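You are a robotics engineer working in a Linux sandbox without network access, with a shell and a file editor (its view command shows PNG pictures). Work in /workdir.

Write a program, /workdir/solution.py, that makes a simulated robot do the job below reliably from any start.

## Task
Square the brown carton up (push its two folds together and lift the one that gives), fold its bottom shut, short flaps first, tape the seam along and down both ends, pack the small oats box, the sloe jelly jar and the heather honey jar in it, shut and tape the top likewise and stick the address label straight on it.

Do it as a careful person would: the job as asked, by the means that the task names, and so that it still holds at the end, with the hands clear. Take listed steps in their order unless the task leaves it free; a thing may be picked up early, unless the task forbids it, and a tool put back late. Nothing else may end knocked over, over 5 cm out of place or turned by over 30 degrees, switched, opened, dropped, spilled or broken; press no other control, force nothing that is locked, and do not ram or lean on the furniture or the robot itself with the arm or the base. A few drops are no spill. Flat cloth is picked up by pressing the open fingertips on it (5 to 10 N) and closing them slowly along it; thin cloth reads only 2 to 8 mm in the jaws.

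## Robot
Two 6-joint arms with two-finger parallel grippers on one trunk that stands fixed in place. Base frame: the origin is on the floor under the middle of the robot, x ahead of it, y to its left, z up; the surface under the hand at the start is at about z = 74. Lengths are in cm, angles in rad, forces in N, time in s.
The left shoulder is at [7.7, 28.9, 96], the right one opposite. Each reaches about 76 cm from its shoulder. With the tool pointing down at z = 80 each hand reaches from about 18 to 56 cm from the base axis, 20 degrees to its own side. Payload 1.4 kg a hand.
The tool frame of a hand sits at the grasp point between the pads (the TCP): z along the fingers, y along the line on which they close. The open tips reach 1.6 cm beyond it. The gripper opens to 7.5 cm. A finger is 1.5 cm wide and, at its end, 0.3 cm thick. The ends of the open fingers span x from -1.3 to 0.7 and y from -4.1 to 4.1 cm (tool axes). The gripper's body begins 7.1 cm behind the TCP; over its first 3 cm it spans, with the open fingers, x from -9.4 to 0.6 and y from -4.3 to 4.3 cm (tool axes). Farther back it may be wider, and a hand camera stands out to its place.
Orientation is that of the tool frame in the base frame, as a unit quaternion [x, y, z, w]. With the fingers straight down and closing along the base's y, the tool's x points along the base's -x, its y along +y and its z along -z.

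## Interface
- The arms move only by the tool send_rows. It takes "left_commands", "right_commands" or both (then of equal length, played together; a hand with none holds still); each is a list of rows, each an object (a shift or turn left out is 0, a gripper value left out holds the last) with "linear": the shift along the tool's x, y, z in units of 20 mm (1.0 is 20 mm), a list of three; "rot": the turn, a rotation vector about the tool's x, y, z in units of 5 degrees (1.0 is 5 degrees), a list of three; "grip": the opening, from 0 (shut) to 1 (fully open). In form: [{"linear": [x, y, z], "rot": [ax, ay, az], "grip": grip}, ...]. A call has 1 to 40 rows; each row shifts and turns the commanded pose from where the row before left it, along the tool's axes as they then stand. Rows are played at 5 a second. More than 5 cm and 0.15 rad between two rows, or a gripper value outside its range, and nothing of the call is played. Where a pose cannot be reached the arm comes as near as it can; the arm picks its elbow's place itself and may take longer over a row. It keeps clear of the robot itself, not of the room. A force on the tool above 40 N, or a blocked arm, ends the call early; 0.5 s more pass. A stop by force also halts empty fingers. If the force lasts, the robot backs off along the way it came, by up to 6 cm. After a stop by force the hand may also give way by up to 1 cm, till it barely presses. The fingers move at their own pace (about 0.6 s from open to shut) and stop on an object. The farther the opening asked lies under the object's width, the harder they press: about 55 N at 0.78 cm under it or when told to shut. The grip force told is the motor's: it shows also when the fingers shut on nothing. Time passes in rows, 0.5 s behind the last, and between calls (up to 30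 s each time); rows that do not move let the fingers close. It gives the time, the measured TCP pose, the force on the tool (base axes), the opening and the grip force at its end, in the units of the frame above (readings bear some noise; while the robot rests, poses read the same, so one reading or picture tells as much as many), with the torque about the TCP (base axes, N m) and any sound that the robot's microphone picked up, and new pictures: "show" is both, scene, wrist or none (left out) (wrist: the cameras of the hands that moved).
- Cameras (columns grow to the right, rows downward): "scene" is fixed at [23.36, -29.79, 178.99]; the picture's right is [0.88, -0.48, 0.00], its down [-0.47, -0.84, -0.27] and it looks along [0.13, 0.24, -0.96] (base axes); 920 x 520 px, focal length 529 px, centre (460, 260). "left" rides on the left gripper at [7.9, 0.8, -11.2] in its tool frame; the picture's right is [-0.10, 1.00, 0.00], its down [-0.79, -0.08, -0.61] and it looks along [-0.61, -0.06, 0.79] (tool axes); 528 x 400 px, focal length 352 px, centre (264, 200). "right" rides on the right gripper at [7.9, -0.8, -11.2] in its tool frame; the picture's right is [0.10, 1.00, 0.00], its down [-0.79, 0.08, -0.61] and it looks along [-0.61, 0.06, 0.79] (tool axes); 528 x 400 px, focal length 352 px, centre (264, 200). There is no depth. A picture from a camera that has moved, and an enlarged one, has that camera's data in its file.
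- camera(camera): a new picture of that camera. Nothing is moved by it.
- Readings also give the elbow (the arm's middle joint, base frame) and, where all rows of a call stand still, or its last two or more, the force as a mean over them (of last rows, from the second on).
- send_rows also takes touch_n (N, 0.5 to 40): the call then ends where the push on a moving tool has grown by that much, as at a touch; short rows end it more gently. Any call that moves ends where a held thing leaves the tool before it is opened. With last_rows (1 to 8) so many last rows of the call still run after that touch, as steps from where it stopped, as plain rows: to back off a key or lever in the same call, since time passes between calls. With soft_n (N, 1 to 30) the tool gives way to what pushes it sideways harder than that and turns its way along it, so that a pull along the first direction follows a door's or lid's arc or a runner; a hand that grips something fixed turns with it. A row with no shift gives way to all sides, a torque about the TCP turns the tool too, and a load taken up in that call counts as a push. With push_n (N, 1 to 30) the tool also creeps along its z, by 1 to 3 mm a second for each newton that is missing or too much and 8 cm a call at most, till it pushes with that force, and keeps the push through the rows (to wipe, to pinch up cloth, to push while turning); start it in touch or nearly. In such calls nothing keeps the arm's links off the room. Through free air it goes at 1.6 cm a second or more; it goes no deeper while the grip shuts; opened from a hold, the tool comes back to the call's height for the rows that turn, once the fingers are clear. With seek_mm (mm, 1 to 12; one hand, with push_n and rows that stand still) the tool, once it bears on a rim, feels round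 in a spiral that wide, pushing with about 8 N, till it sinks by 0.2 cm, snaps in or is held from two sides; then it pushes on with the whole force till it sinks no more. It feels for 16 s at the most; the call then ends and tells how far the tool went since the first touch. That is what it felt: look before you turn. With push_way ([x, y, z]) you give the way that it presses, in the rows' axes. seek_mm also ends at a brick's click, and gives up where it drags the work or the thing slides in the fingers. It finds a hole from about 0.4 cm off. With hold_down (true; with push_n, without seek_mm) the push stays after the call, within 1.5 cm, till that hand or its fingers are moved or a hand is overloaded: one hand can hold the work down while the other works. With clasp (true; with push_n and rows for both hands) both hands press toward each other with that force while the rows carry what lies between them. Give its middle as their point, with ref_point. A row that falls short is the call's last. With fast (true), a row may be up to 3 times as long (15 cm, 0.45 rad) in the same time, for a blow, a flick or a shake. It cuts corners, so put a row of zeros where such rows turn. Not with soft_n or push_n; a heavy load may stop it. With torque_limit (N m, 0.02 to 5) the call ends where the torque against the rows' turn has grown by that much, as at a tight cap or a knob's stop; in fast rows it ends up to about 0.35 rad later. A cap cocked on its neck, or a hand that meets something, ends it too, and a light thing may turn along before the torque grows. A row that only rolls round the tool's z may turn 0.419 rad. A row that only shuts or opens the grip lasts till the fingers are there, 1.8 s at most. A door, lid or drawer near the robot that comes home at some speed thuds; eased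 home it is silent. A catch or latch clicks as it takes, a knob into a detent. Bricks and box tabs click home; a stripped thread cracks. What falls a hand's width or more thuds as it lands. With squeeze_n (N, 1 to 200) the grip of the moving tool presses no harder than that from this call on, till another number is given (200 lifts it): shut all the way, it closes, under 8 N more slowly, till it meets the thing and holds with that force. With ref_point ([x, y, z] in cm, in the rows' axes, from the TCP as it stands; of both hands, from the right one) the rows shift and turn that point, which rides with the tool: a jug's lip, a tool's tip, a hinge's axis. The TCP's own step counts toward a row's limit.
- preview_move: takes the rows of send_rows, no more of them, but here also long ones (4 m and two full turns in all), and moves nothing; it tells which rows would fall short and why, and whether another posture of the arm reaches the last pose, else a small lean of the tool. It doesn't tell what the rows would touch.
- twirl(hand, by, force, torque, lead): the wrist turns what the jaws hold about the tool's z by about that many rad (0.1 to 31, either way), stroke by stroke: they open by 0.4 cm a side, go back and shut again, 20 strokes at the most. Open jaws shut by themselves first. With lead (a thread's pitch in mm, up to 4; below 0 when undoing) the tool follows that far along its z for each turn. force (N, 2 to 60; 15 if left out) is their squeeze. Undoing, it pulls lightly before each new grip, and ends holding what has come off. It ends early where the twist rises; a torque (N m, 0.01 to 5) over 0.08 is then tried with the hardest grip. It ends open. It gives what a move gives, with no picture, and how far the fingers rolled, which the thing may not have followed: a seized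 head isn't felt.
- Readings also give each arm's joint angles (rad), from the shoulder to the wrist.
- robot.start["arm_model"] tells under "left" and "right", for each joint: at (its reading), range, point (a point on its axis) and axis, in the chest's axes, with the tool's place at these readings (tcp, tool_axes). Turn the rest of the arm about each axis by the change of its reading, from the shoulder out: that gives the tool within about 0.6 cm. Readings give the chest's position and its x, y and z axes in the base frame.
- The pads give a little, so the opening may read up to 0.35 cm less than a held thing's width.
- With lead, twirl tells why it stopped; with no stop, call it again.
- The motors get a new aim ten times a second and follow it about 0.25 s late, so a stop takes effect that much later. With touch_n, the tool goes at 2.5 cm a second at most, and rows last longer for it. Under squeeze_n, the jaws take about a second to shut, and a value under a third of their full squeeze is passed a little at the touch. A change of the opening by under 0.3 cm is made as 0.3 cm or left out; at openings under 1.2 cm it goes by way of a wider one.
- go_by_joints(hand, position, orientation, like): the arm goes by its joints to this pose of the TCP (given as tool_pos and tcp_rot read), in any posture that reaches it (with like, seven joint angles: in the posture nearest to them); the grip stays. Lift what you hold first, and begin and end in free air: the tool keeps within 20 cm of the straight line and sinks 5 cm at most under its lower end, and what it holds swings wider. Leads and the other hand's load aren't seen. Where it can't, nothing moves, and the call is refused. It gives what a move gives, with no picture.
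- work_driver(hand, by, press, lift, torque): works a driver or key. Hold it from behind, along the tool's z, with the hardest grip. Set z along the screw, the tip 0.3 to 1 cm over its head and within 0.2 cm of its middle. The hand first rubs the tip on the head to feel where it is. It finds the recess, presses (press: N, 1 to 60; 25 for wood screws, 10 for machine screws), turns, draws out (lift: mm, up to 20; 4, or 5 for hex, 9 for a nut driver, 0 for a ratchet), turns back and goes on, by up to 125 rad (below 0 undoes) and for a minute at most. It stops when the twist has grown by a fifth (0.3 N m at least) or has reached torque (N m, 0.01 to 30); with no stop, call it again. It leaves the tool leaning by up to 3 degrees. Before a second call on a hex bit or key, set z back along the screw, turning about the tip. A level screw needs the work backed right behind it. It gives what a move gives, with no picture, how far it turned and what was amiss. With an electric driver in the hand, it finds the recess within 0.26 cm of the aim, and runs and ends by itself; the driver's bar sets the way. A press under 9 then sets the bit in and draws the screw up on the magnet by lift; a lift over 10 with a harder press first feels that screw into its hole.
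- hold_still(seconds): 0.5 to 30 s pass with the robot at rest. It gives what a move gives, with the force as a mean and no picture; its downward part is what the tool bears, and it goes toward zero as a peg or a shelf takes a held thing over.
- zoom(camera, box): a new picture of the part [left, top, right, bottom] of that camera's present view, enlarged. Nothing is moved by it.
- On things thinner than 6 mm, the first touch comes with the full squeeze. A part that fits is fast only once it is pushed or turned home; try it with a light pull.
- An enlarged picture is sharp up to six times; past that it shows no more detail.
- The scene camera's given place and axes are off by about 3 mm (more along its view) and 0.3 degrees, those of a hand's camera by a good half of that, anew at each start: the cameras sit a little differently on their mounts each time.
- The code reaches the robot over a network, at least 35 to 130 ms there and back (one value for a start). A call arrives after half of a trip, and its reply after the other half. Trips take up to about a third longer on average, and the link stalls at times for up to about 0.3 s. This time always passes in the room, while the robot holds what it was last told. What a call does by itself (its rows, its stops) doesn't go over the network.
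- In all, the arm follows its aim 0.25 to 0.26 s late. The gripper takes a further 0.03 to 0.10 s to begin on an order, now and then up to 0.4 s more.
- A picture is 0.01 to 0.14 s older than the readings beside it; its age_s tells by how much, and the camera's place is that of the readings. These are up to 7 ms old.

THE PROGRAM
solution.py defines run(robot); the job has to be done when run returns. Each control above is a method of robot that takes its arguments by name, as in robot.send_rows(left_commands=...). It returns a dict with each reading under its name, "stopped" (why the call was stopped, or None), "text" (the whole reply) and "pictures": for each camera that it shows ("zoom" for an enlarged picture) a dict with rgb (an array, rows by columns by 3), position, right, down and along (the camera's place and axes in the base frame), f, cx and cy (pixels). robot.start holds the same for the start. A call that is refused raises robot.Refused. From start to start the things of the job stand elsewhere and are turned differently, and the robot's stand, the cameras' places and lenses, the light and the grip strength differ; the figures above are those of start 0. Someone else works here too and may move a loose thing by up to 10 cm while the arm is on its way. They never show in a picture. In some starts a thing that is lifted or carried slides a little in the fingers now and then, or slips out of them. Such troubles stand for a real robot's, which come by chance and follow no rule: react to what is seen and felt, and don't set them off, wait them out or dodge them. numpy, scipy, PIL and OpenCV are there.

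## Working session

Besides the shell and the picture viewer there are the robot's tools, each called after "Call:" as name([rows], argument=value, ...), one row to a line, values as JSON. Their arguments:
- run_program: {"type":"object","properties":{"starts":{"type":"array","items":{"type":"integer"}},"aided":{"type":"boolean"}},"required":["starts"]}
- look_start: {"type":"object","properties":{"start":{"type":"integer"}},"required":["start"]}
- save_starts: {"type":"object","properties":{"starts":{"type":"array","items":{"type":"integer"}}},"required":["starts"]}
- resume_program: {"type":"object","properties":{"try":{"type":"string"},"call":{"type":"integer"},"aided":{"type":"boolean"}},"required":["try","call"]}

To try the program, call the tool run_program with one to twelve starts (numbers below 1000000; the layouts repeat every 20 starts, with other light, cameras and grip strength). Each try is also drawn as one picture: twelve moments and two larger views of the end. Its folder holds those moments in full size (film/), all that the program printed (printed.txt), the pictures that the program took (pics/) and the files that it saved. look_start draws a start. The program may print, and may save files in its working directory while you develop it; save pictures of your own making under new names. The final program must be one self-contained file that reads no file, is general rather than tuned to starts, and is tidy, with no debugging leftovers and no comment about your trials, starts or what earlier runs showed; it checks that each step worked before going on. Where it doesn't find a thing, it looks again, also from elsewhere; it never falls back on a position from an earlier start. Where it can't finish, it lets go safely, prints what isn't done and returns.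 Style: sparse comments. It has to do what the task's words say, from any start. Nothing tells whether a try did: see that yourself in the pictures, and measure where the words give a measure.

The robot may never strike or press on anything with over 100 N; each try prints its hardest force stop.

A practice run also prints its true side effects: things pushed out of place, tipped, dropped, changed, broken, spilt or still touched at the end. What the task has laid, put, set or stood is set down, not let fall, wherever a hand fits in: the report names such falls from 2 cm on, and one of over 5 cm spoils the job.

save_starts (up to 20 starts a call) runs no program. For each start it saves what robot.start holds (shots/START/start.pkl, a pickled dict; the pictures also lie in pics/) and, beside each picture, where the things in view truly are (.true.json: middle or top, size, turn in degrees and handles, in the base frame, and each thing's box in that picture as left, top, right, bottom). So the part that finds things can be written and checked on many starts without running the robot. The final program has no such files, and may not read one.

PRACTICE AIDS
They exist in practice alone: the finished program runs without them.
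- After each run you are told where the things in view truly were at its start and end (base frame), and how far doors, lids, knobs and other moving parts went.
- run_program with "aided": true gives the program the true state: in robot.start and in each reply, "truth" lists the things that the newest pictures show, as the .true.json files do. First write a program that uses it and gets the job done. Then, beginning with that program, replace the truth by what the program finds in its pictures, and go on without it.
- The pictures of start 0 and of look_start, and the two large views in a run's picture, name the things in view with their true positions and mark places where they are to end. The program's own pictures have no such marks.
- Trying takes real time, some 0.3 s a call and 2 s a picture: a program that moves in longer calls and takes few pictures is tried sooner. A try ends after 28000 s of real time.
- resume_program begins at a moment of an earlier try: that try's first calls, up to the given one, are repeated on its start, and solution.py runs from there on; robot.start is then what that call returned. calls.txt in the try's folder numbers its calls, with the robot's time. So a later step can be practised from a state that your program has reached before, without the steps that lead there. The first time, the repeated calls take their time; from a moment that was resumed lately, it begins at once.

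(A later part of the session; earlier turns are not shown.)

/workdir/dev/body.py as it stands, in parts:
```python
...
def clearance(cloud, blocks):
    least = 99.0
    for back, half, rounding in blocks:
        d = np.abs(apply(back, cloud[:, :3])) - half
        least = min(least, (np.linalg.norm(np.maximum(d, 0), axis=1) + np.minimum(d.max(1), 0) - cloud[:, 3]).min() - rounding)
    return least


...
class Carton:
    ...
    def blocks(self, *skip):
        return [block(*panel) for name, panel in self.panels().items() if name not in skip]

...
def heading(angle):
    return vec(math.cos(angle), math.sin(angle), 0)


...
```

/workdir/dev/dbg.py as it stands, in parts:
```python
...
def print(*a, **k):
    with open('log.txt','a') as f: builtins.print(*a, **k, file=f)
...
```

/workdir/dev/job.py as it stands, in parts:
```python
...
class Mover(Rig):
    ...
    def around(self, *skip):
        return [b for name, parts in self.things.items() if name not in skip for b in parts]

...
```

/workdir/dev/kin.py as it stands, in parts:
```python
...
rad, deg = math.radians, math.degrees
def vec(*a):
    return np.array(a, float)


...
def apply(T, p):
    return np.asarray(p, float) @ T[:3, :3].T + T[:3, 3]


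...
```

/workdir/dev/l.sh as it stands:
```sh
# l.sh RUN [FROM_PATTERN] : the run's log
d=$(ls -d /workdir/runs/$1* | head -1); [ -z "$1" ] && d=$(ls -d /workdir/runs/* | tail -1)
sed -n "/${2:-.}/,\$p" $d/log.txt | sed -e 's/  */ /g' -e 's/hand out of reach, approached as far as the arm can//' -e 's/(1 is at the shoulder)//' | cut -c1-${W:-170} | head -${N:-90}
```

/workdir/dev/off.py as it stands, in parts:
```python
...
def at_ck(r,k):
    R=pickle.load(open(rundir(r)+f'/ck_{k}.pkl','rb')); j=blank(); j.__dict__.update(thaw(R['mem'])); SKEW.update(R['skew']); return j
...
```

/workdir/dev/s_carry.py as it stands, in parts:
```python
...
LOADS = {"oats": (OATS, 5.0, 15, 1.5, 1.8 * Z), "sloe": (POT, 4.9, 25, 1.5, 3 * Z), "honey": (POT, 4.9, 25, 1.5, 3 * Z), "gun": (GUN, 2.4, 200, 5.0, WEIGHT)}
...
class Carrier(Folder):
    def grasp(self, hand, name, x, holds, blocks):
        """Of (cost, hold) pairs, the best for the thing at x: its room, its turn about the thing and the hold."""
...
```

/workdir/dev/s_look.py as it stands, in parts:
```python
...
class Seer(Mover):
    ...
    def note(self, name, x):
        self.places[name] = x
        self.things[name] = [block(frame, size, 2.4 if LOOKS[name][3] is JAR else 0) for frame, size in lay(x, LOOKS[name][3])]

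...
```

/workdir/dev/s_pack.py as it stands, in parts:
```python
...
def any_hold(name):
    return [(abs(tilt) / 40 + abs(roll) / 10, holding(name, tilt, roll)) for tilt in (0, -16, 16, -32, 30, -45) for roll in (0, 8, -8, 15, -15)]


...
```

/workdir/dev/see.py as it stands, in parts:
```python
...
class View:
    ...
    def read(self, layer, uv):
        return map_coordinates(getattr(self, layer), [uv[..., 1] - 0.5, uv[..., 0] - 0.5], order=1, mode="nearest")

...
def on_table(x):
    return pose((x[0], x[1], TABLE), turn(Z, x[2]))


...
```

```bash
cd /workdir/dev; cat s_pack.py s_job.py s_main.py dbg.py off.py; N=40 W=170 ./l.sh 116_start52
```

```text
# ---------------------------------------------------------------- packing

BERTHS = {"oats": (1.5, 4.2), "sloe": (6.6, -3.4), "honey": (-0.4, -3.4)}
FLOOR = -4.5


def stowing(carton, name, blocks):
    """For the best holds that get the thing to its berth: the cost, and the berth with the lean that keeps the hand off the flaps."""
    (a, b), found = BERTHS[name], []
    for tilt in (0, -8, -16, -24, -32):
        variants, hold = [], holding(name, tilt)
        for lean in (6, 9, 12, 15, 18):
            berth = carton.T @ pose((a, b, FLOOR + GOODS[name][1] / 2 * math.sin(rad(lean))), turn(X, math.copysign(rad(lean), b)))
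            variants.append((lean / 60, [berth @ pose(d * Z) @ hold for d in (0, 3, 6)], berth))
        room, (cost, _, berth) = pick("left", variants, blocks + carton.blocks(), opening=5.0)
        found.append((abs(tilt) / 90 + cost + 1 - room, hold, berth))
    return [f for f in found if f[0] < min(f[0] for f in found) + 0.4]


def any_hold(name):
    return [(abs(tilt) / 40 + abs(roll) / 10, holding(name, tilt, roll)) for tilt in (0, -16, 16, -32, 30, -45) for roll in (0, 8, -8, 15, -15)]


class Packer(Turner):
    def in_way(self, name, x, swept, carton):
        """By how much a thing at x lacks room: from the carton's way, or for the hand that is to pack it."""
        lack = 1.5 - clearance(swept, [block(*part) for part in lay(x, LOOKS[name][3])])
        if lack > 0:
            return lack
        holds = [(cost, hold) for cost, hold, _ in self.holds[name]]
        return 1.0 - self.grasp("left", name, x, holds, self.around(name) + carton.blocks())[0]

    def fetch(self, name):
        """Draws a box that lies too far off to where the hand can take it."""
        x, blocks = self.places[name], self.around(name) + self.carton.blocks()
        for far, k in itertools.product((6, 9, 12, 15, 18), np.radians((180, 165, 195, 150, 210, 135))):
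            places = [x + s * far * heading(k) for s in np.linspace(0, 1, 4)]
            cloud = np.vstack([np.column_stack([apply(on_table(p), LOADS[name][0][:, :3]), LOADS[name][0][:, 3]]) for p in places[1:]])
            if clearance(cloud, blocks) < 1.5 or self.grasp("left", name, places[-1], any_hold(name), blocks)[0] < 1:
                continue
            variants = [(tilt / 30, [tip((*p[:2], TABLE + GOODS[name][2] + 0.2), turn(Z, rad(yaw)) @ turn(Y, -rad(tilt)) @ DOWN @ turn(Z, rad(roll))) for p in places])
                        for yaw in range(-60, 31, 15) for tilt in (40, 50, 60, 68) for roll in (0, 45, -45, 90, -90)]
            room, (_, way) = pick("left", variants, blocks, enough=3)
            print('   fetch', far, deg(k), round(room, 1))  #D
            if room > 1:
                self.travel(left=backed(way[0], 0, 3), grips=SHUT)
                self.settle("left", backed(way[0], 0, 3), tries=1)
                self.slide("left", way, 4)
                return self.find(name, "left", places[-1])

    def make_room(self, flat):
        """Sets goods aside that are in the way of the work, or where they could not be packed from."""
        carton = standing(self.dock, FACING, UPRIGHT).but(left=-0.5, right=-0.5)
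        self.holds = {name: stowing(carton, name, self.fixed()) for name in GOODS}
        swept = [flat.but(blend(self.carton.T, flat.T, s)).cloud() for s in (0.3, 0.65, 1)] if flat is not self.carton else []
        swept += [balls("left", opening_hands(flat, self.fixed(), self.edge)[1])[:-LINKS]]
        swept += [vec((*p, TABLE + 4, 15)) for p in (self.bench, self.dock, (self.bench + flat.wall("front")[0][:2]) / 2)]
        swept = np.vstack(swept)
        for name in sorted(GOODS, key=lambda name: -self.places[name][1]):
            x = self.places[name]
            if self.in_way(name, x, swept, carton) <= 0:
                continue
            places = [vec(*p) for p in itertools.product(np.arange(max(22, self.edge + 5), 62, 2.5), np.arange(5, self.end - 4, 2.5))]
            room, _, hold = self.grasp("left", name, x, any_hold(name), self.around(name) + self.carton.blocks())
            if room < 0 and name == "oats":
                self.fetch(name)
                return False
            for p in sorted(places, key=lambda p: math.dist(p, x[:2]) + math.dist(p, (34, 24))):
                if clearance(vec((*p, TABLE + 3, 7.0)), self.around(name) + self.carton.blocks()) < 0:
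                    continue
                turns = [vec(*p, k) for k in np.radians(np.arange(-180, 180, 20))]
                room, (_, _, goal) = pick("left", [(abs(solve("left", on_table(t) @ hold)[0][5]), [on_table(t) @ hold], t) for t in turns], self.around(name), opening=OPENING)
                if room > 1 and self.in_way(name, goal, swept, carton) <= 0:
                    print('   move', name, x, goal)  #D
                    self.take("left", name, [(0, hold)])
                    self.put("left", goal)
                    break
            else: print('   ! no place for', name)  #D
        return True

    def stow(self, name):
        options = stowing(self.carton, name, self.around(name))
        self.take("left", name, [(cost, hold) for cost, hold, _ in options])
        cost, hold, berth = next(o for o in options if o[1] is self.held["left"][1])
        berth = inv(self.carton.T) @ berth
        down = lambda shift, hold: [ease("left", self.carton.T @ pose(shift) @ berth @ pose(d * Z) @ hold, inv(hold)[:3, 3]) for d in (18.5, 14, 10, 7, 3, 0)]
        self.travel(left=down(0 * Z, hold)[0])
        print('   stow', name, round(cost, 1))  #D
        for a, b in ((0, 0), (-0.8, 0.6), (0.8, 0.6), (-1.5, -0.6)):
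            hold = self.check_hold("left")
            self.look(hands=["right"], loose=1.0, bend=0.02)
            way = down(vec(a, b * np.sign(berth[1, 3]), 0), hold)
            self.go("left", [self.bearing("left", W) for W in way[:4]], speed=8)
            for now, then in zip(way[3:], way[4:]):
                self.settle("left", now, tries=1)
                self.go("left", then @ inv(now) @ self.aim["left"], speed=5)
            self.shift("left", -0.7 * Z, speed=4)
            short = self.at("left")[2, 3] - way[-1][2, 3]
            print('   short of the floor', round(short, 2), self.miss('left', way[-1]))  #D
            if PEEK: self.peek()  #D
            if short < 1.0:
                self.go("left", self.at("left"), grip=self.width("left") + 1.3, rest=2)
                self.unload("left")
                return self.go("left", way[-2:0:-1], speed=10)
            self.go("left", [self.bearing("left", W) for W in way[-2::-1]], speed=10)
        raise Amiss(f"the {name} does not go down into the carton")


# ---------------------------------------------------------------- the job

def half_turned(carton):
    across = lambda flaps: {name: flaps[ACROSS[name]] for name in HINGE}
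    return Carton(carton.T @ pose(R=turn(Z, math.pi)), carton.angle, across(carton.flaps), across(carton.lower))


class Job(Labeller):
    def attempt(self, step, *given, tries=4):
        """Does a step till it tells that it has worked."""
        for self.round in range(tries):
            print(f'== {step.__name__} {given} t{self.last["time"]:.0f}')  #D
            try:
                if step(*given):
                    return
                reason = "it did not work"
            except Amiss as error:
                reason = str(error)
                print('   AMISS', reason[:100])  #D
                self.recover()
        raise Failed(reason)

    def recover(self):
        """Frees the hands and takes them back, to see how things stand."""
        for _ in range(3):
            try:
                for hand in SIDE:
                    if self.held[hand] and self.width(hand) < LOADS[self.held[hand][0]][1] - 1:
                        name, hold = self.held[hand]
                        lost = self.at(hand) @ inv(hold)
                        self.unload(hand)
                        self.note(name, vec(*lost[:2, 3], azimuth(lost[:3, 0])))
                free = [h for h in SIDE if not self.held[h]]
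                if free:
                    self.play({h: [self.at(h)] * 2 for h in free}, {h: min(OPENING, self.width(h) + 1.5) for h in free})
                self.rise(5)
                for hand in set(SIDE) - set(free):
                    self.put(hand, self.homes[self.held[hand][0]])
                return self.park()
            except Amiss:
                continue

    def prepare(self):
        self.look(bend=0.01)
        self.bench, self.dock = self.site(38, -13), self.site(35, -9)
        print('   sites', self.bench, self.dock, self.edge, self.end)  #D
        return self.make_room(self.flat_spot(self.fixed()))

    def open_up(self):
        self.look(shear=0.1, bend=0.02)
        for effort in (0.8, 1.5):
            place = self.carton.angle < 0.35 and self.flat_spot(self.around(), effort)
            if place and place is not self.carton:
                self.drag(place)
        if self.carton.angle < 0.35:
            self.push_open(NOTCHES[self.round % len(NOTCHES)])
        return self.carton.angle > 0.35

    def raise_tube(self):
        self.park("left")
        before = self.look(shear=0.1, bend=0.05)
        goal = standing(self.bench, FACING, STILTS, before.angle)
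        self.stand_up(goal, STILTS)
        return self.look(goal, before, loose=3.0, shear=0.15).u[2] > 0.9

    def square(self):
        self.look(shear=0.15)
        self.slack = 0.15
        self.shear(standing(self.bench, FACING, STILTS))
        self.park()
        return abs(self.look(shear=0.15).angle - math.pi / 2) < 0.15

    def look_at_flaps(self, hands=SIDE, **choices):
        """Looks which of these angles the flaps are nearest to."""
        return self.look(*(self.carton.but(**dict(zip(choices, np.radians(angles)))) for angles in itertools.product(*choices.values())), hands=hands, bend=0.25)

    def shut_short(self):
        """On the bottom one hand holds the light carton while the other folds; the goods weigh it down for the top."""
        if self.round == 0:
            self.upright = ["right", "left"]
        c = self.look_at_flaps(**{h: (deg(self.carton.flaps[h]), 30, 60) for h in self.upright if self.round})
        if self.round or self.packed or max(c.flaps["front"], c.flaps["back"]) > rad(4):
            self.spread()
            self.look()
        for hands in [["left", "right"]] if self.packed else [[h] for h in self.upright]:
            done = self.rake({h: 112 if self.packed and h == "right" else 165 for h in hands}, None if self.packed else OTHER[hands[0]])
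            self.upright = [h for h in self.upright if h not in done]
            self.park()
            if done != hands:
                return False
            self.look(bend=0.2)
        return True

    def shut_long(self):
        """Long flaps that have been down once spring up only half way, and need no more than pressing."""
        if self.round:
            c = self.look_at_flaps(front=(5, 55), back=(5, 55))
            self.carton = c.but(**{name: rad(50) for name in LONG_FLAPS if c.flaps[name] > rad(35)})
        if min(self.carton.flaps[name] for name in LONG_FLAPS) < rad(35):
            self.fold_long()
            self.lift_off("left")
            self.hold_shut(-7)
            self.lift_off("right")
        else:
            self.hold_shut(-7)
        self.park("right")
        c = self.look_at_flaps(["right"], front=(15, 90), back=(15, 90))
        if min(c.flaps[name] for name in LONG_FLAPS) < rad(50):
            raise Amiss("a long flap is not down")
        self.carton = c.but(**dict.fromkeys(HINGE, math.pi / 2))
        self.slack = 0.03
        self.tape()
        return self.taped()

    def tape(self):
        self.take_gun()
        self.stroke()
        self.put_gun()
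        self.park("right")
        self.look(bend=0.05)

    def swing_to(self, yaw, place):
        """Turns the carton on the table, stroke by stroke."""
        left = wrap(yaw - azimuth(self.carton.a) - 0.5) + 0.5
        for _ in range(7):
            if abs(left) < 0.15 and math.dist(self.carton.o[:2], place) < 4:
                return
            before = azimuth(self.carton.a)
            self.spin(place, left / math.ceil(abs(left) / 1.15))
            left -= wrap(azimuth(self.carton.a) - before)
        raise Amiss("the carton does not turn")

    def turn_round(self):
        self.look(bend=0.05)
        self.swing_to(FACING + math.pi, self.bench)
        self.carton = half_turned(self.carton)
        return True

    def tape_other_end(self):
        self.park()
        self.look(bend=0.05)
        self.hold_shut(-7)
        self.tape()
        return self.taped()

    def lay_over(self):
        before = self.look(bend=0.02)
        self.tumble(self.bench)
        c = self.look(self.carton, before, loose=3.0, bend=0.02)
        if c.u[2] > 0.5:
            return False
        self.carton = Carton(lying(c.o, azimuth(c.a), math.pi / 2).T, lower=c.flaps)
        return True

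    def set_upright(self):
        before = self.look(bend=0.1)
        goal = before.but(standing(self.dock, FACING, UPRIGHT).T)
        self.stand_up(goal, UPRIGHT)
        return self.look(goal, before, loose=3.0).u[2] > 0.9

    def widen(self):
        self.look()
        self.flare()
        self.carton = self.carton.but(left=-0.45, right=-0.45)
        self.park()
        seen = self.look(bend=0.25)
        self.carton = seen.but(front=0, back=0, left=-0.45, right=-0.45)
        return max(seen.flaps[h] for h in SIDE) < -0.1

    def pack(self, name):
        self.stow(name)
        self.packed.append(name)
        return True

    def label(self):
        self.park()
        self.look(bend=0.01)
        self.take_label()
        self.lay_label()
        x = self.label_on_top()
        if x is None or abs(x[2]) > 0.2:
            raise Failed("it does not lie straight on the top")
        return True

    def look_round(self):
        self.survey()
        self.homes, self.packed = dict(self.places), []
        return True

    def steps(self):
        end = lambda which: [(f"fold the {which}'s short flaps", self.shut_short), (f"fold and tape the {which}'s long flaps", self.shut_long),
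                             ("turn the carton round", self.turn_round), (f"tape the {which} down its other end", self.tape_other_end)]
        return [("find the things", self.look_round), ("make room", self.prepare), ("open the carton", self.open_up), ("stand it up", self.raise_tube),
                ("square it", self.square), *end("bottom"), ("lay it on its side", self.lay_over), ("stand it on its bottom", self.set_upright),
                ("bend its flaps out", self.widen), *[(f"pack the {name}", self.pack, name) for name in GOODS], *end("top"), ("stick the label on", self.label)]


def run(robot):
    job = Job(robot)
    steps = job.steps()
    for k, (what, *step) in enumerate(steps):
        try:
            job.attempt(*step)
        except (Failed, robot.Refused) as error:
            print(f"Could not {what}: {error}.")
            print("Not done:", "; ".join(step[0] for step in steps[k:]))
            return job.recover()
    print("Done.")


import pickle, os, builtins, traceback, time as _time
np.set_printoptions(precision=2, suppress=True, linewidth=200, legacy='1.25')
QUIET = False
def print(*a, **k):
    with open('log.txt','a') as f: builtins.print(*a, **k, file=f)
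say = builtins.print
def show(rig, tag, hands=('left','right')):
    if QUIET: return
    s = f"[{rig.last['time']:.1f}] {tag}"
    for h in hands:
        T, C = rig.at(h), rig.aim[h]
        s += f" | {h[0]} {np.round(T[:3,3],1)} e{np.round(T[:3,3]-C[:3,3],1)} r{deg(gap(T,C)[1]):.1f} F{np.round(rig.force(h)).astype(int)} w{rig.width(h):.2f}"
    if rig.last['stopped']: s += ' STOP ' + rig.last['stopped'][:110]
    return print('  ',s)
    t = rig.last['text']
    for line in t.split('\n'):
        if not (line.startswith(('time','left_','right_','chest','left joints','right joints','stopped'))): s += ' // ' + line[:200]
    print(s)
LOG = []
def _pic(self, camera, box=None):
    r = self.robot.camera(camera=camera) if box is None else self.robot.zoom(camera=camera, box=[int(round(b)) for b in box])
    self._truth = r.get('truth') or []
    LOG.append({'cam':camera,'truth':self._truth,'left':self.at('left'),'right':self.at('right'),'aim':dict(self.aim),'last':{k:v for k,v in self.last.items() if k!='pictures'}})
    LOG[-1]['skew']=dict(SKEW); LOG[-1]['carton']=freeze(self.carton)
    return r['pictures'][camera if box is None else 'zoom']
Rig.picture = _pic
RESUME = None; TRIES = {}
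class Counting:
    def __init__(s, robot, n=0):
        s.r, s.n, s.start, s.Refused = robot, n, robot.start, robot.Refused
    def __getattr__(s, name):
        f = getattr(s.r, name)
        def g(**k):
            out = f(**k); s.n += 1
            return out
        return g
def gun_true(g, guess):
    def res(x):
        R=Rotation.from_rotvec(x).as_matrix()@guess[:3,:3]
        h=np.array(g['handles'][0]); c=np.array(g['centre'])
        half=np.abs(R[2])@vec(30.7,12.5,5.8)/2
        return np.r_[(R@vec(9.4,1.65,0)-(c-h))/0.1, wrap(math.atan2(R[1,0],R[0,0])-rad(g['yaw']))*57/0.4*math.hypot(R[0,0],R[1,0]), (deg(math.acos(np.clip(R[2,2],-1,1)))-g['tilt'])/0.4, (2*half-(g['foot_top_z'][1]-g['foot_top_z'][0]))/0.1]
    s=least_squares(res,np.zeros(3)+1e-3)
    return pose(g['handles'][0],Rotation.from_rotvec(s.x).as_matrix()@guess[:3,:3])
def carton_true(rig):
    """frame (a: left to right, b: front to back, c) and wall angle from the truth of the newest picture"""
    T = {t['name'][13:]:t for t in rig._truth if t['name'].startswith('brown carton')}
    th = [t['now'] if k != 'back wall' else 180-t['now'] for k,t in T.items() if k.endswith('wall')]
    def parts(x):
        a, b, c = Rotation.from_rotvec(x[3:6]).as_matrix().T; c = -c
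        s = a*math.cos(x[6]) + b*math.sin(x[6]); m = a*math.sin(x[6]) - b*math.cos(x[6])
        W = {'front':(-7.5*s,-b,5.08),'back':(7.5*s,b,5.08),'left':(-11*a,-m,4.62),'right':(11*a,m,4.62)}
        out = []
        for k,t in T.items():
            w = k.split()
            if k == '': out.append(x[:3]+W['front'][0]+0.175*W['front'][1]-t['centre'])
            elif k.endswith('wall'): out.append(x[:3]+W[w[0]][0]+0.175*W[w[0]][1]-t['centre'])
            elif k.endswith('flap'):
                up = c if w[1]=='top' else -c; o,nrm,h = W[w[0]]; f = rad(t['now'])
                out.append(x[:3]+o+h*up+3.8*(up*math.cos(f)-nrm*math.sin(f))+0.175*(nrm*math.cos(f)+up*math.sin(f))-t['centre'])
        return np.r_[np.concatenate(out), [10*(x[6]-rad(v)) for v in th]]
    best = min((least_squares(parts, np.r_[40,-20,82,r,1.3]) for r in Rotation.random(6,random_state=1).as_rotvec()), key=lambda s:s.cost)
    a, b, c = Rotation.from_rotvec(best.x[3:6]).as_matrix().T
    flaps = {k.split()[0][0].replace('b','k')+k.split()[1][0].upper():t['now'] for k,t in T.items() if k.endswith('flap')}
    if 0: print(f"   o{np.round(best.x[:3],1)} yaw{deg(math.atan2(a[1],a[0])):.0f} {np.round(-c,2) if abs(c[2])<0.999 else ''} th{deg(best.x[6]):.1f}", ' '.join(f'{k}={v:.0f}' for k,v in sorted(flaps.items(), key=lambda kv:kv[0][::-1]) if abs(v)>3.5))
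    return best.x[:3], a, b, -c, best.x[6], flaps
def freeze(x):
    if isinstance(x, Carton): return ('CARTON', x.T, x.angle, x.flaps, x.lower)
    if isinstance(x, dict): return {k:freeze(v) for k,v in x.items() if k!='rgb'}
    return x
def thaw(x):
    if isinstance(x, tuple) and len(x)==5 and isinstance(x[0],str) and x[0]=='CARTON': return Carton(*x[1:])
    if isinstance(x, dict): return {k:thaw(v) for k,v in x.items()}
    return x
def why(hand, T, blocks=(), opening=0.0, load=(), worked=(), other=None):
    q, room = solve(hand, T); joints = chain(hand, q)[1]; cloud = balls(hand, T, opening, load, joints)
    upper = np.column_stack([np.linspace(joints[0], joints[1], 8), [4.1] * 8])
    d = {'j%d'%np.argmin(np.minimum(q-LOW,HIGH-q)) if room>=np.minimum(q-LOW,HIGH-q).min()-1e-9 else 'reach':30*room, 'stand':clearance(cloud[:-7],[STAND,MAST]), 'self':apart(cloud[:-12],cloud[-7:]), 'worked':1+clearance(cloud[TIPS:],worked), 'other':99 if other is None else between(cloud,other),
         'table':1.0 + (cloud[TIPS:, 2] - cloud[TIPS:, 3]).min() - TABLE}
    for i,b in enumerate(blocks): d['b%d'%(i-len(blocks))] = clearance(cloud,[b])
    k = min(d,key=d.get); return f'{k}:{d[k]:.1f}'


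def true_carton(truth, guess):
    class R: _truth = truth
    o,a,b,c,th,fl = carton_true(R)
    cands=[]
    for end,other,u in (('B','T',-c),('T','B',c)):
        for sa in (1,-1):
            bb=np.cross(u,sa*a); sb=np.sign(bb@b)
            names=dict(zip('lr',('left','right')[::sa])); names.update(zip('fk',('front','back')[::int(sb)]))
            cands.append(Carton(pose(o,np.column_stack([sa*a,bb,u])), th if sa*sb>0 else math.pi-th, {n:rad(fl.get(names_k+end,np.nan)) for n in HINGE for names_k in [[k for k,v in names.items() if v==n][0]]}, {n:rad(fl.get(k+other,np.nan)) for k,n in names.items()}))
    return min(cands,key=lambda k:gap(k.T,guess.T)[1])
def newest(n=3):
    return list({t['name']:t for l in LOG[-n:] if l['last']['time']==LOG[-1]['last']['time'] for t in l['truth']}.values())
def _report(self, c, shares, doubt):
    s=f"   look#{len(LOG)} {''.join((v.hand or 's')[0] for v in self.views)} {np.round(shares,2)} d{doubt:.2f}"
    T=newest()
    if c and sum(t['name'].startswith('brown carton') for t in T)>3:
        t=true_carton(T,c); F=lambda k:' '.join(f'{deg(v):.0f}' for v in k.flaps.values())
        s+=f" o{t.o.round(1)} yaw{deg(azimuth(t.a)):.0f} th{deg(t.angle):.0f} err{(c.o-t.o)[:2].round(1)} {deg(gap(c.T,t.T)[1]):.0f} th{deg(c.angle-t.angle):.0f} flaps {F(t)} / {F(c)}"
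        if max(abs(np.nan_to_num(v)-c.lower[k])*(v==v) for k,v in t.lower.items())>0.15: s+=' lower '+' '.join(f'{k[0]}{deg(v):.0f}' for k,v in t.lower.items())
    print(s)
NAMES={'label':'address label','sloe':'sloe jelly jar','honey':'heather honey jar','oats':'small oats box','gun':'red tape gun'}
def _thing(self, name, x, k):
    for t in newest():
        if t['name']==NAMES[name]:
            p=(t.get('handles') or [t['centre']])[0]
            print(f"   found {name} k{k} {spot.last:.2f} true{np.round(p,1)} yaw{t['yaw']} tilt{t['tilt']} err{(x[:2]-p[:2]).round(1)} {deg(wrap(x[2]-rad(t['yaw']+90*(name=='label')),math.pi))*(name not in('sloe','honey')):.0f}")
def _gun(self, roller):
    s=f"   roller {roller.round(1)}"
    if PEEK:
        self.picture('scene'); T=newest(1); g=[t for t in T if t['name']=='red tape gun']
        if g and sum(t['name'].startswith('brown carton') for t in T)>3:
            c=true_carton(T,self.carton); G=gun_true(g[0],self.at('right')@inv(self.held['right'][1]))
            s+=f" true {apply(inv(c.T)@G,ROLLER-2.9*Z).round(1)} carton {(inv(self.carton.T)@c.T)[:2,3].round(1)}"
    print(s)
def _peek(self):
    self.views_of(self.carton.o+8*Z,40,[]); self.picture('left'); self.picture('right'); t=true_carton(newest(),self.carton); B=inv(t.T)
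    print(f"   peek#{len(LOG)} o{t.o.round(1)} yaw{deg(azimuth(t.a)):.0f} u{t.u[:2].round(2)} th{deg(t.angle):.0f}",' '.join(f'{deg(v):.0f}' for v in t.flaps.values()),*[f"{h[0]}{apply(B@self.at(h),TIP).round(1)}" for h in SIDE])
Job.peek=_peek
PEEK=False
Job.report, Job.report_thing, Job.report_gun = _report, _thing, _gun
def ck(job, k):
    mem={n:v for n,v in job.__dict__.items() if n not in ('robot','_truth','views')}
    pickle.dump({'n':job.robot.n,'k':k,'skew':dict(SKEW),'mem':freeze(mem)}, open(f'ck_{k}.pkl','wb'))
def drive(robot, until=99):
    job = Job(Counting(robot, RESUME['n'] if RESUME else 0)) if not RESUME else Job.__new__(Job)
    if RESUME:
        job.__dict__.update(thaw(RESUME['mem'])); job.robot=Counting(robot, RESUME['n']); SKEW.update(RESUME['skew']); job.__dict__.setdefault('slack',0.15); job.scene['rgb']=np.zeros((520,920,3),np.uint8)
    steps, t0 = job.steps(), _time.time()
    try:
        for k in range(RESUME['k'] if RESUME else 0, min(until,len(steps))):
            ck(job,k); print(f'-- ck {k} call {job.robot.n} real {_time.time()-t0:.0f}')
            job.attempt(*steps[k][1:], **TRIES)
        k+=1; ck(job,k); say('reached', k)
    except Failed as e: say('FAILED', k, steps[k][0], e); print('FAILED',e)
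    except Exception: say('CRASH', k, traceback.format_exc()[-700:])
    pickle.dump(LOG, open('log.pkl','wb'))
    return job
import glob,os,sys,pickle,time,json
SRC='kin rig body job see s_look s_open s_flaps s_carry s_tape s_pack s_label s_job dbg'.split()
exec(''.join(open(f'/workdir/dev/{f}.py').read() for f in SRC)); print=say
from PIL import Image
def load(f):
    p=json.load(open(f[:-4]+'.json')); p={k:(np.array(v) if isinstance(v,list) else v) for k,v in p.items()}
    p['rgb']=np.array(Image.open(f).convert('RGB')); return p
def save(im,name='z'): Image.fromarray(im).save(f'/workdir/pics/{name}.jpg',quality=88)
def rundir(r): return glob.glob('/workdir/runs/%s*'%(r if '_' in str(r) else '%03d_'%int(r)))[0]
def blank():
    j=Job.__new__(Job); j.things,j.places,j.held={}, {}, dict.fromkeys(SIDE); j.load,j.weight={h:() for h in SIDE},{h:() for h in SIDE}; return j
def layout(n):
    tr,edge,end=pickle.load(open('/workdir/dev/layouts.pkl','rb'))[n]
    j=blank(); j.edge,j.end=edge,end
    for k,x in tr.items():
        if k=='flat': j.carton=lying(x,x[2],rad(2))
        else: j.note(k,x)
    return j
def at_ck(r,k):
    R=pickle.load(open(rundir(r)+f'/ck_{k}.pkl','rb')); j=blank(); j.__dict__.update(thaw(R['mem'])); SKEW.update(R['skew']); return j
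def logged(r):
    d=rundir(r); L=pickle.load(open(d+'/log.pkl','rb'))
    fs=sorted(glob.glob(d+'/pics/*.png'),key=lambda f:int(os.path.basename(f).split('_')[0]))[-len(L):]
    return list(zip(fs,L))
def grid(ims,cols,w):
    h=int(w*ims[0].shape[0]/ims[0].shape[1]); ims=[cv2.resize(i,(w,h),interpolation=cv2.INTER_AREA) for i in ims]
    while len(ims)%cols: ims.append(0*ims[0])
    save(np.vstack([np.hstack(ims[i:i+cols]) for i in range(0,len(ims),cols)]))
def views_at(r, idx, j):
    LG=logged(r); out=[]
    for i in idx:
        f,l=LG[i-1]; SKEW.update(l['skew']); j.last=l['last']; out.append(j.view(l['cam'],pic=load(f)))
    return out
def overlay(view, parts, layer=None):
    im=view.pic['rgb'].copy() if layer is None else np.repeat((255*getattr(view,layer)).astype(np.uint8)[...,None],3,2)
    im=np.ascontiguousarray(im); _,_,uv,_,_=view.outline(*boxes(parts))
    for p in uv: cv2.circle(im,(int(p[0]),int(p[1])),2,(0,255,0),-1)
    return cv2.resize(im,(528,400)) if im.shape[1]==528 else cv2.resize(im[:,116:804],(528,400))
-- ck 0 call 0 real 0
== look_round () t0
 calibrated 0.728754 [-0. 0.3 -0.4 -2.2 -0.8 -0.9] [-0.56 0.2 -0.2 ] [-0.2 0.5 -0.2 1.9 0.4 -0.1] [-0.2 -0.13 -0.09]
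-- ck 1 call 23 real 54
== prepare () t43
 look#19 slr [0.7] d0.09 o[ 53.4 -20.7 74.6] yaw-58 th2 err[-0.3 0.4] 0 th-1 flaps 0 0 0 -0 / -0 0 -0 -0
 sites [ 42. -13.] [42. -9.] 33.5 41.0
 place 0.2 [ 45.5 -12.5] -81 False
 move sloe [40.7 7.27 -0. ] [38.5 30. 0. ]
 take sloe 2.0
 found sloe k0 0.69 true[41.1 7. 77.1] yaw58.0 tilt0 err[-0.6 0.8] -0
 [57.6] gripped | l [40. 8.1 79.2] e[ 0.1 -0.2 0.6] r0.7 F[-3 1 2] w5.13
 in hand sloe [-0.25 0.03 0.17] [ 0. 0.6 -0. ] 0.73
 found sloe k0 0.64 true[39. 29.4 77.1] yaw88.0 tilt0 err[-0.6 0.7] -0
== prepare () t68
 look#26 sr [0.68] d0.08 o[ 53.4 -20.7 74.6] yaw-58 th2 err[-0.4 0.3] 0 th-1 flaps 0 0 0 -0 / -0 0 -0 -0
 sites [ 42. -13.] [42. -9.] 33.5 41.0
 place 0.2 [ 45.5 -12.5] -81 False
== prepare () t68
 look#28 sr [0.68] d0.08 o[ 53.4 -20.7 74.6] yaw-58 th2 err[-0.4 0.3] 0 th-1 flaps 0 0 0 -0 / 0 0 -0 -0
 sites [ 42. -13.] [42. -9.] 33.5 41.0
 place 0.2 [ 45.5 -12.5] -81 False
FAILED it did not work
```

```bash
cd /workdir/dev; cat s_carry.py; cat > t1.py <<'E'
exec(open('off.py').read())
j=at_ck('116_start52',1)
print(j.places, j.edge, j.end)
j.note('sloe',vec(38.4,30.1,0))
name='oats'; x,blocks=j.places[name], j.around(name)+j.carton.blocks()
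for far,k in itertools.product((6,9,12,15,18),np.radians((180,165,195,150,210,135))):
    places=[x+s*far*heading(k) for s in np.linspace(0,1,4)]
    cloud=np.vstack([np.column_stack([apply(on_table(p), LOADS[name][0][:, :3]), LOADS[name][0][:, 3]]) for p in places[1:]])
    print(far,round(deg(k)),round(clearance(cloud,blocks),1), round(j.grasp('left',name,places[-1],any_hold(name),blocks)[0],1))
E
python3 t1.py
```

```text
# ---------------------------------------------------------------- carrying things

GOODS = {"oats": vec(9, 5, 3.6), "sloe": vec(5.2, 5.2, 6.2), "honey": vec(5.2, 5.2, 6.2)}
ROLLER, WHEEL, WEIGHT = vec(22.9, -3.35, 2.9), 1.25, vec(11, 1, 2.9)
GRIP = pose((4.5, 0, 2.0), axes(vec(math.sin(rad(18)), 0, -math.cos(rad(18))), x=X))
GUN = vec((-4.5, 0, 2.9, 1.7), (-1.5, 0, 2.9, 1.7), (12.8, 2.6, 2.9, 3.0),
          *[(12.8 + 3.3 * math.cos(a), 2.6 + 3.3 * math.sin(a), w, 2.1) for a in np.radians(np.arange(0, 360, 45)) for w in (1.7, 4.1)],
          *[(u, v, w, 1.3) for u, v in ((23.2, -3.35), (20.5, -1.5), (18, -2.5)) for w in (1.2, 4.6)])
OATS, POT = vec(*[(x, y, 1.8, 2.0) for x in (-2.9, 0, 2.9) for y in (-0.8, 0.8)]), vec((0, 0, 2.2, 2.7), (0, 0, 4.0, 2.7))
# The balls that a thing fills, its width in the jaws, the squeeze, its weight and where that acts.
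LOADS = {"oats": (OATS, 5.0, 15, 1.5, 1.8 * Z), "sloe": (POT, 4.9, 25, 1.5, 3 * Z), "honey": (POT, 4.9, 25, 1.5, 3 * Z), "gun": (GUN, 2.4, 200, 5.0, WEIGHT)}


def holding(name, tilt, roll=0):
    """The tool's pose in the frame of one of the goods."""
    return tip((0, 0, GOODS[name][2] - 2.3), turn(X, rad(roll)) @ turn(Y, rad(tilt)) @ DOWN, vec(-0.5, 0, 1.4))


def turns_of(name):
    return [pose(R=turn(Z, rad(k))) for k in {"oats": (0, 180), "gun": (0,)}.get(name, range(0, 360, 15))]


class Carrier(Folder):
    def grasp(self, hand, name, x, holds, blocks):
        """Of (cost, hold) pairs, the best for the thing at x: its room, its turn about the thing and the hold."""
        variants = []
        for (cost, hold), spin in itertools.product(holds, turns_of(name)):
            T = on_table(x) @ spin @ hold
            variants.append((cost + abs(solve(hand, T)[0][5]) / 4, [T, backed(T, 3.5, 1.5)], spin, hold))
        room, (_, _, spin, hold) = pick(hand, variants, blocks, opening=OPENING if name in GOODS else 6.0)
        return room, spin, hold

    def bear(self, hand, name, hold):
        cloud, _, _, weight, centre = LOADS[name]
        self.held[hand] = name, hold
        self.load[hand], self.weight[hand] = np.column_stack([apply(inv(hold), cloud[:, :3]), cloud[:, 3]]), [(weight * Z, apply(inv(hold), centre))]

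    def unload(self, hand):
        self.held[hand], self.load[hand], self.weight[hand] = None, (), ()

    def take(self, hand, name, holds, true_hold=None):
        """Picks a thing up. A `true_hold` is what the shutting jaws turn it to."""
        _, width, squeeze, _, _ = LOADS[name]
        for _ in range(4):
            before = self.places[name]
            room, spin, hold = self.grasp(hand, name, before, holds, self.around(name) + self.carton.blocks())
            print('   take', name, round(room, 1))  #D
            self.travel(**{hand: ease(hand, backed(on_table(before) @ spin @ hold, 4, 3))}, grips={hand: OPENING})
            self.find(name, hand)
            x = self.places[name]
            x[2] = before[2] + (wrap(x[2] - before[2], math.pi if name == "oats" else 2 * math.pi) if len(turns_of(name)) < 3 else 0)
            if math.dist(x[:2], before[:2]) < 2 and abs(x[2] - before[2]) < 0.2:
                break
        else:
            raise Amiss(f"the {name} does not lie still")
        T = on_table(x) @ spin @ hold
        self.go(hand, ease(hand, backed(T, 3.5, 1.5)), speed=10)
        self.settle(hand, ease(hand, backed(T, 3.5, 1.5)), tries=1)
        self.go(hand, pose(T[:3, 3] - backed(T, 3.2, 1.3)[:3, 3]) @ self.aim[hand], speed=8)
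        self.settle(hand, T)
        self.jaws(hand, 0, squeeze_n=squeeze)
        show(self, 'gripped', (hand,))  #D
        if abs(self.width(hand) - width) > 0.8:
            raise Amiss(f"the {name} is not in the jaws")
        self.taken = self.at(hand)
        self.bear(hand, name, hold if true_hold is None else true_hold)
        del self.things[name], self.places[name]
        self.go(hand, [self.bearing(hand, T), self.bearing(hand, ease(hand, backed(T, 0, 5)))], speed=8)

    def check_hold(self, hand):
        """Sees how the thing sits in the jaws now."""
        name, hold = self.held[hand]
        layer, parts = LOOKS[name][:2]
        views, tool = [self.view(hand)], self.at(hand)
        if name == "gun":
            layer, parts = "brown", HANDLE + disc((12.8, 2.6, 2.9), 10.7, 4.8) + slab(ROLLER, (2.4, 2.4, 4.8))
            views += self.views_of(apply(tool @ inv(hold), ROLLER), 36, [OTHER[hand]])
        slid = lambda x: pose(x[:3], Rotation.from_rotvec(x[3:]).as_matrix()) @ inv(hold)
        x, doubt, share = fit(views, lambda x: [(tool @ slid(x) @ frame, size) for frame, size in parts], np.zeros(6),
                              (1.3, 0.25, 0.8, 0.025, 0.12 if name == "gun" else 0.08, 0.025), layer, (2.5, 2, 1.2, 0.7, 0.4))
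        print('   in hand', name, x[:3], np.degrees(x[3:]).round(1), round(share, 2))  #D
        if share > 0.25:
            self.bear(hand, name, inv(slid(x)))
        return self.held[hand][1]

    def put(self, hand, x):
        """Sets what the hand holds down on the table."""
        name, hold = self.held[hand]
        self.travel(**{hand: ease(hand, backed(on_table(x) @ hold, 0, 7))})
        T = ease(hand, on_table(x) @ self.check_hold(hand))
        self.go(hand, self.bearing(hand, backed(T, 0, 1.5)), speed=7)
        self.settle(hand, backed(T, 0, 1.5), tries=1)
        self.shift(hand, -1.8 * Z, speed=4)
        self.go(hand, backed(T, 0, -0.3), speed=4)
        self.jaws(hand, min(OPENING, self.width(hand) + 3))
        self.unload(hand)
        self.note(name, vec(*x))
        self.go(hand, ease(hand, backed(T, 4, 3)), speed=10)
        self.find(name, hand)
{'leaflet': array([ 78.79, -21.15,  -0.13]), 'label': array([55.07, 17.51,  0.21]), 'gun': array([ 51.51, -65.29,   0.48]), 'oats': array([70.53,  4.59,  1.69]), 'sloe': array([40.7 ,  7.27, -0.  ]), 'honey': array([41.31, 19.27,  0.  ])} 33.5 41.0
6 180 3.7 -2.2
6 165 2.2 -2.2
6 195 5.1 -1.7
6 150 0.9 -2.2
6 210 5.7 -4.7
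6 135 -0.1 -2.7
9 180 3.0 -2.1
9 165 0.8 -2.1
9 195 3.2 -1.5
9 150 -1.1 -1.6
9 210 2.8 -1.4
9 135 -2.6 -3.1
12 180 1.7 0.9
12 165 -0.6 0.8
12 195 0.6 -0.7
12 150 -3.1 -1.0
12 210 0.2 -1.8
12 135 -3.8 -1.8
15 180 -0.3 1.2
15 165 -1.9 0.8
15 195 -1.1 -0.5
15 150 -3.8 -1.0
15 210 -1.2 -1.4
15 135 -3.8 -2.4
18 180 -0.9 1.9
18 165 -2.7 0.7
18 195 -1.0 0.3
18 150 -3.8 -2.1
18 210 -1.2 -1.0
18 135 -3.8 -1.7
```

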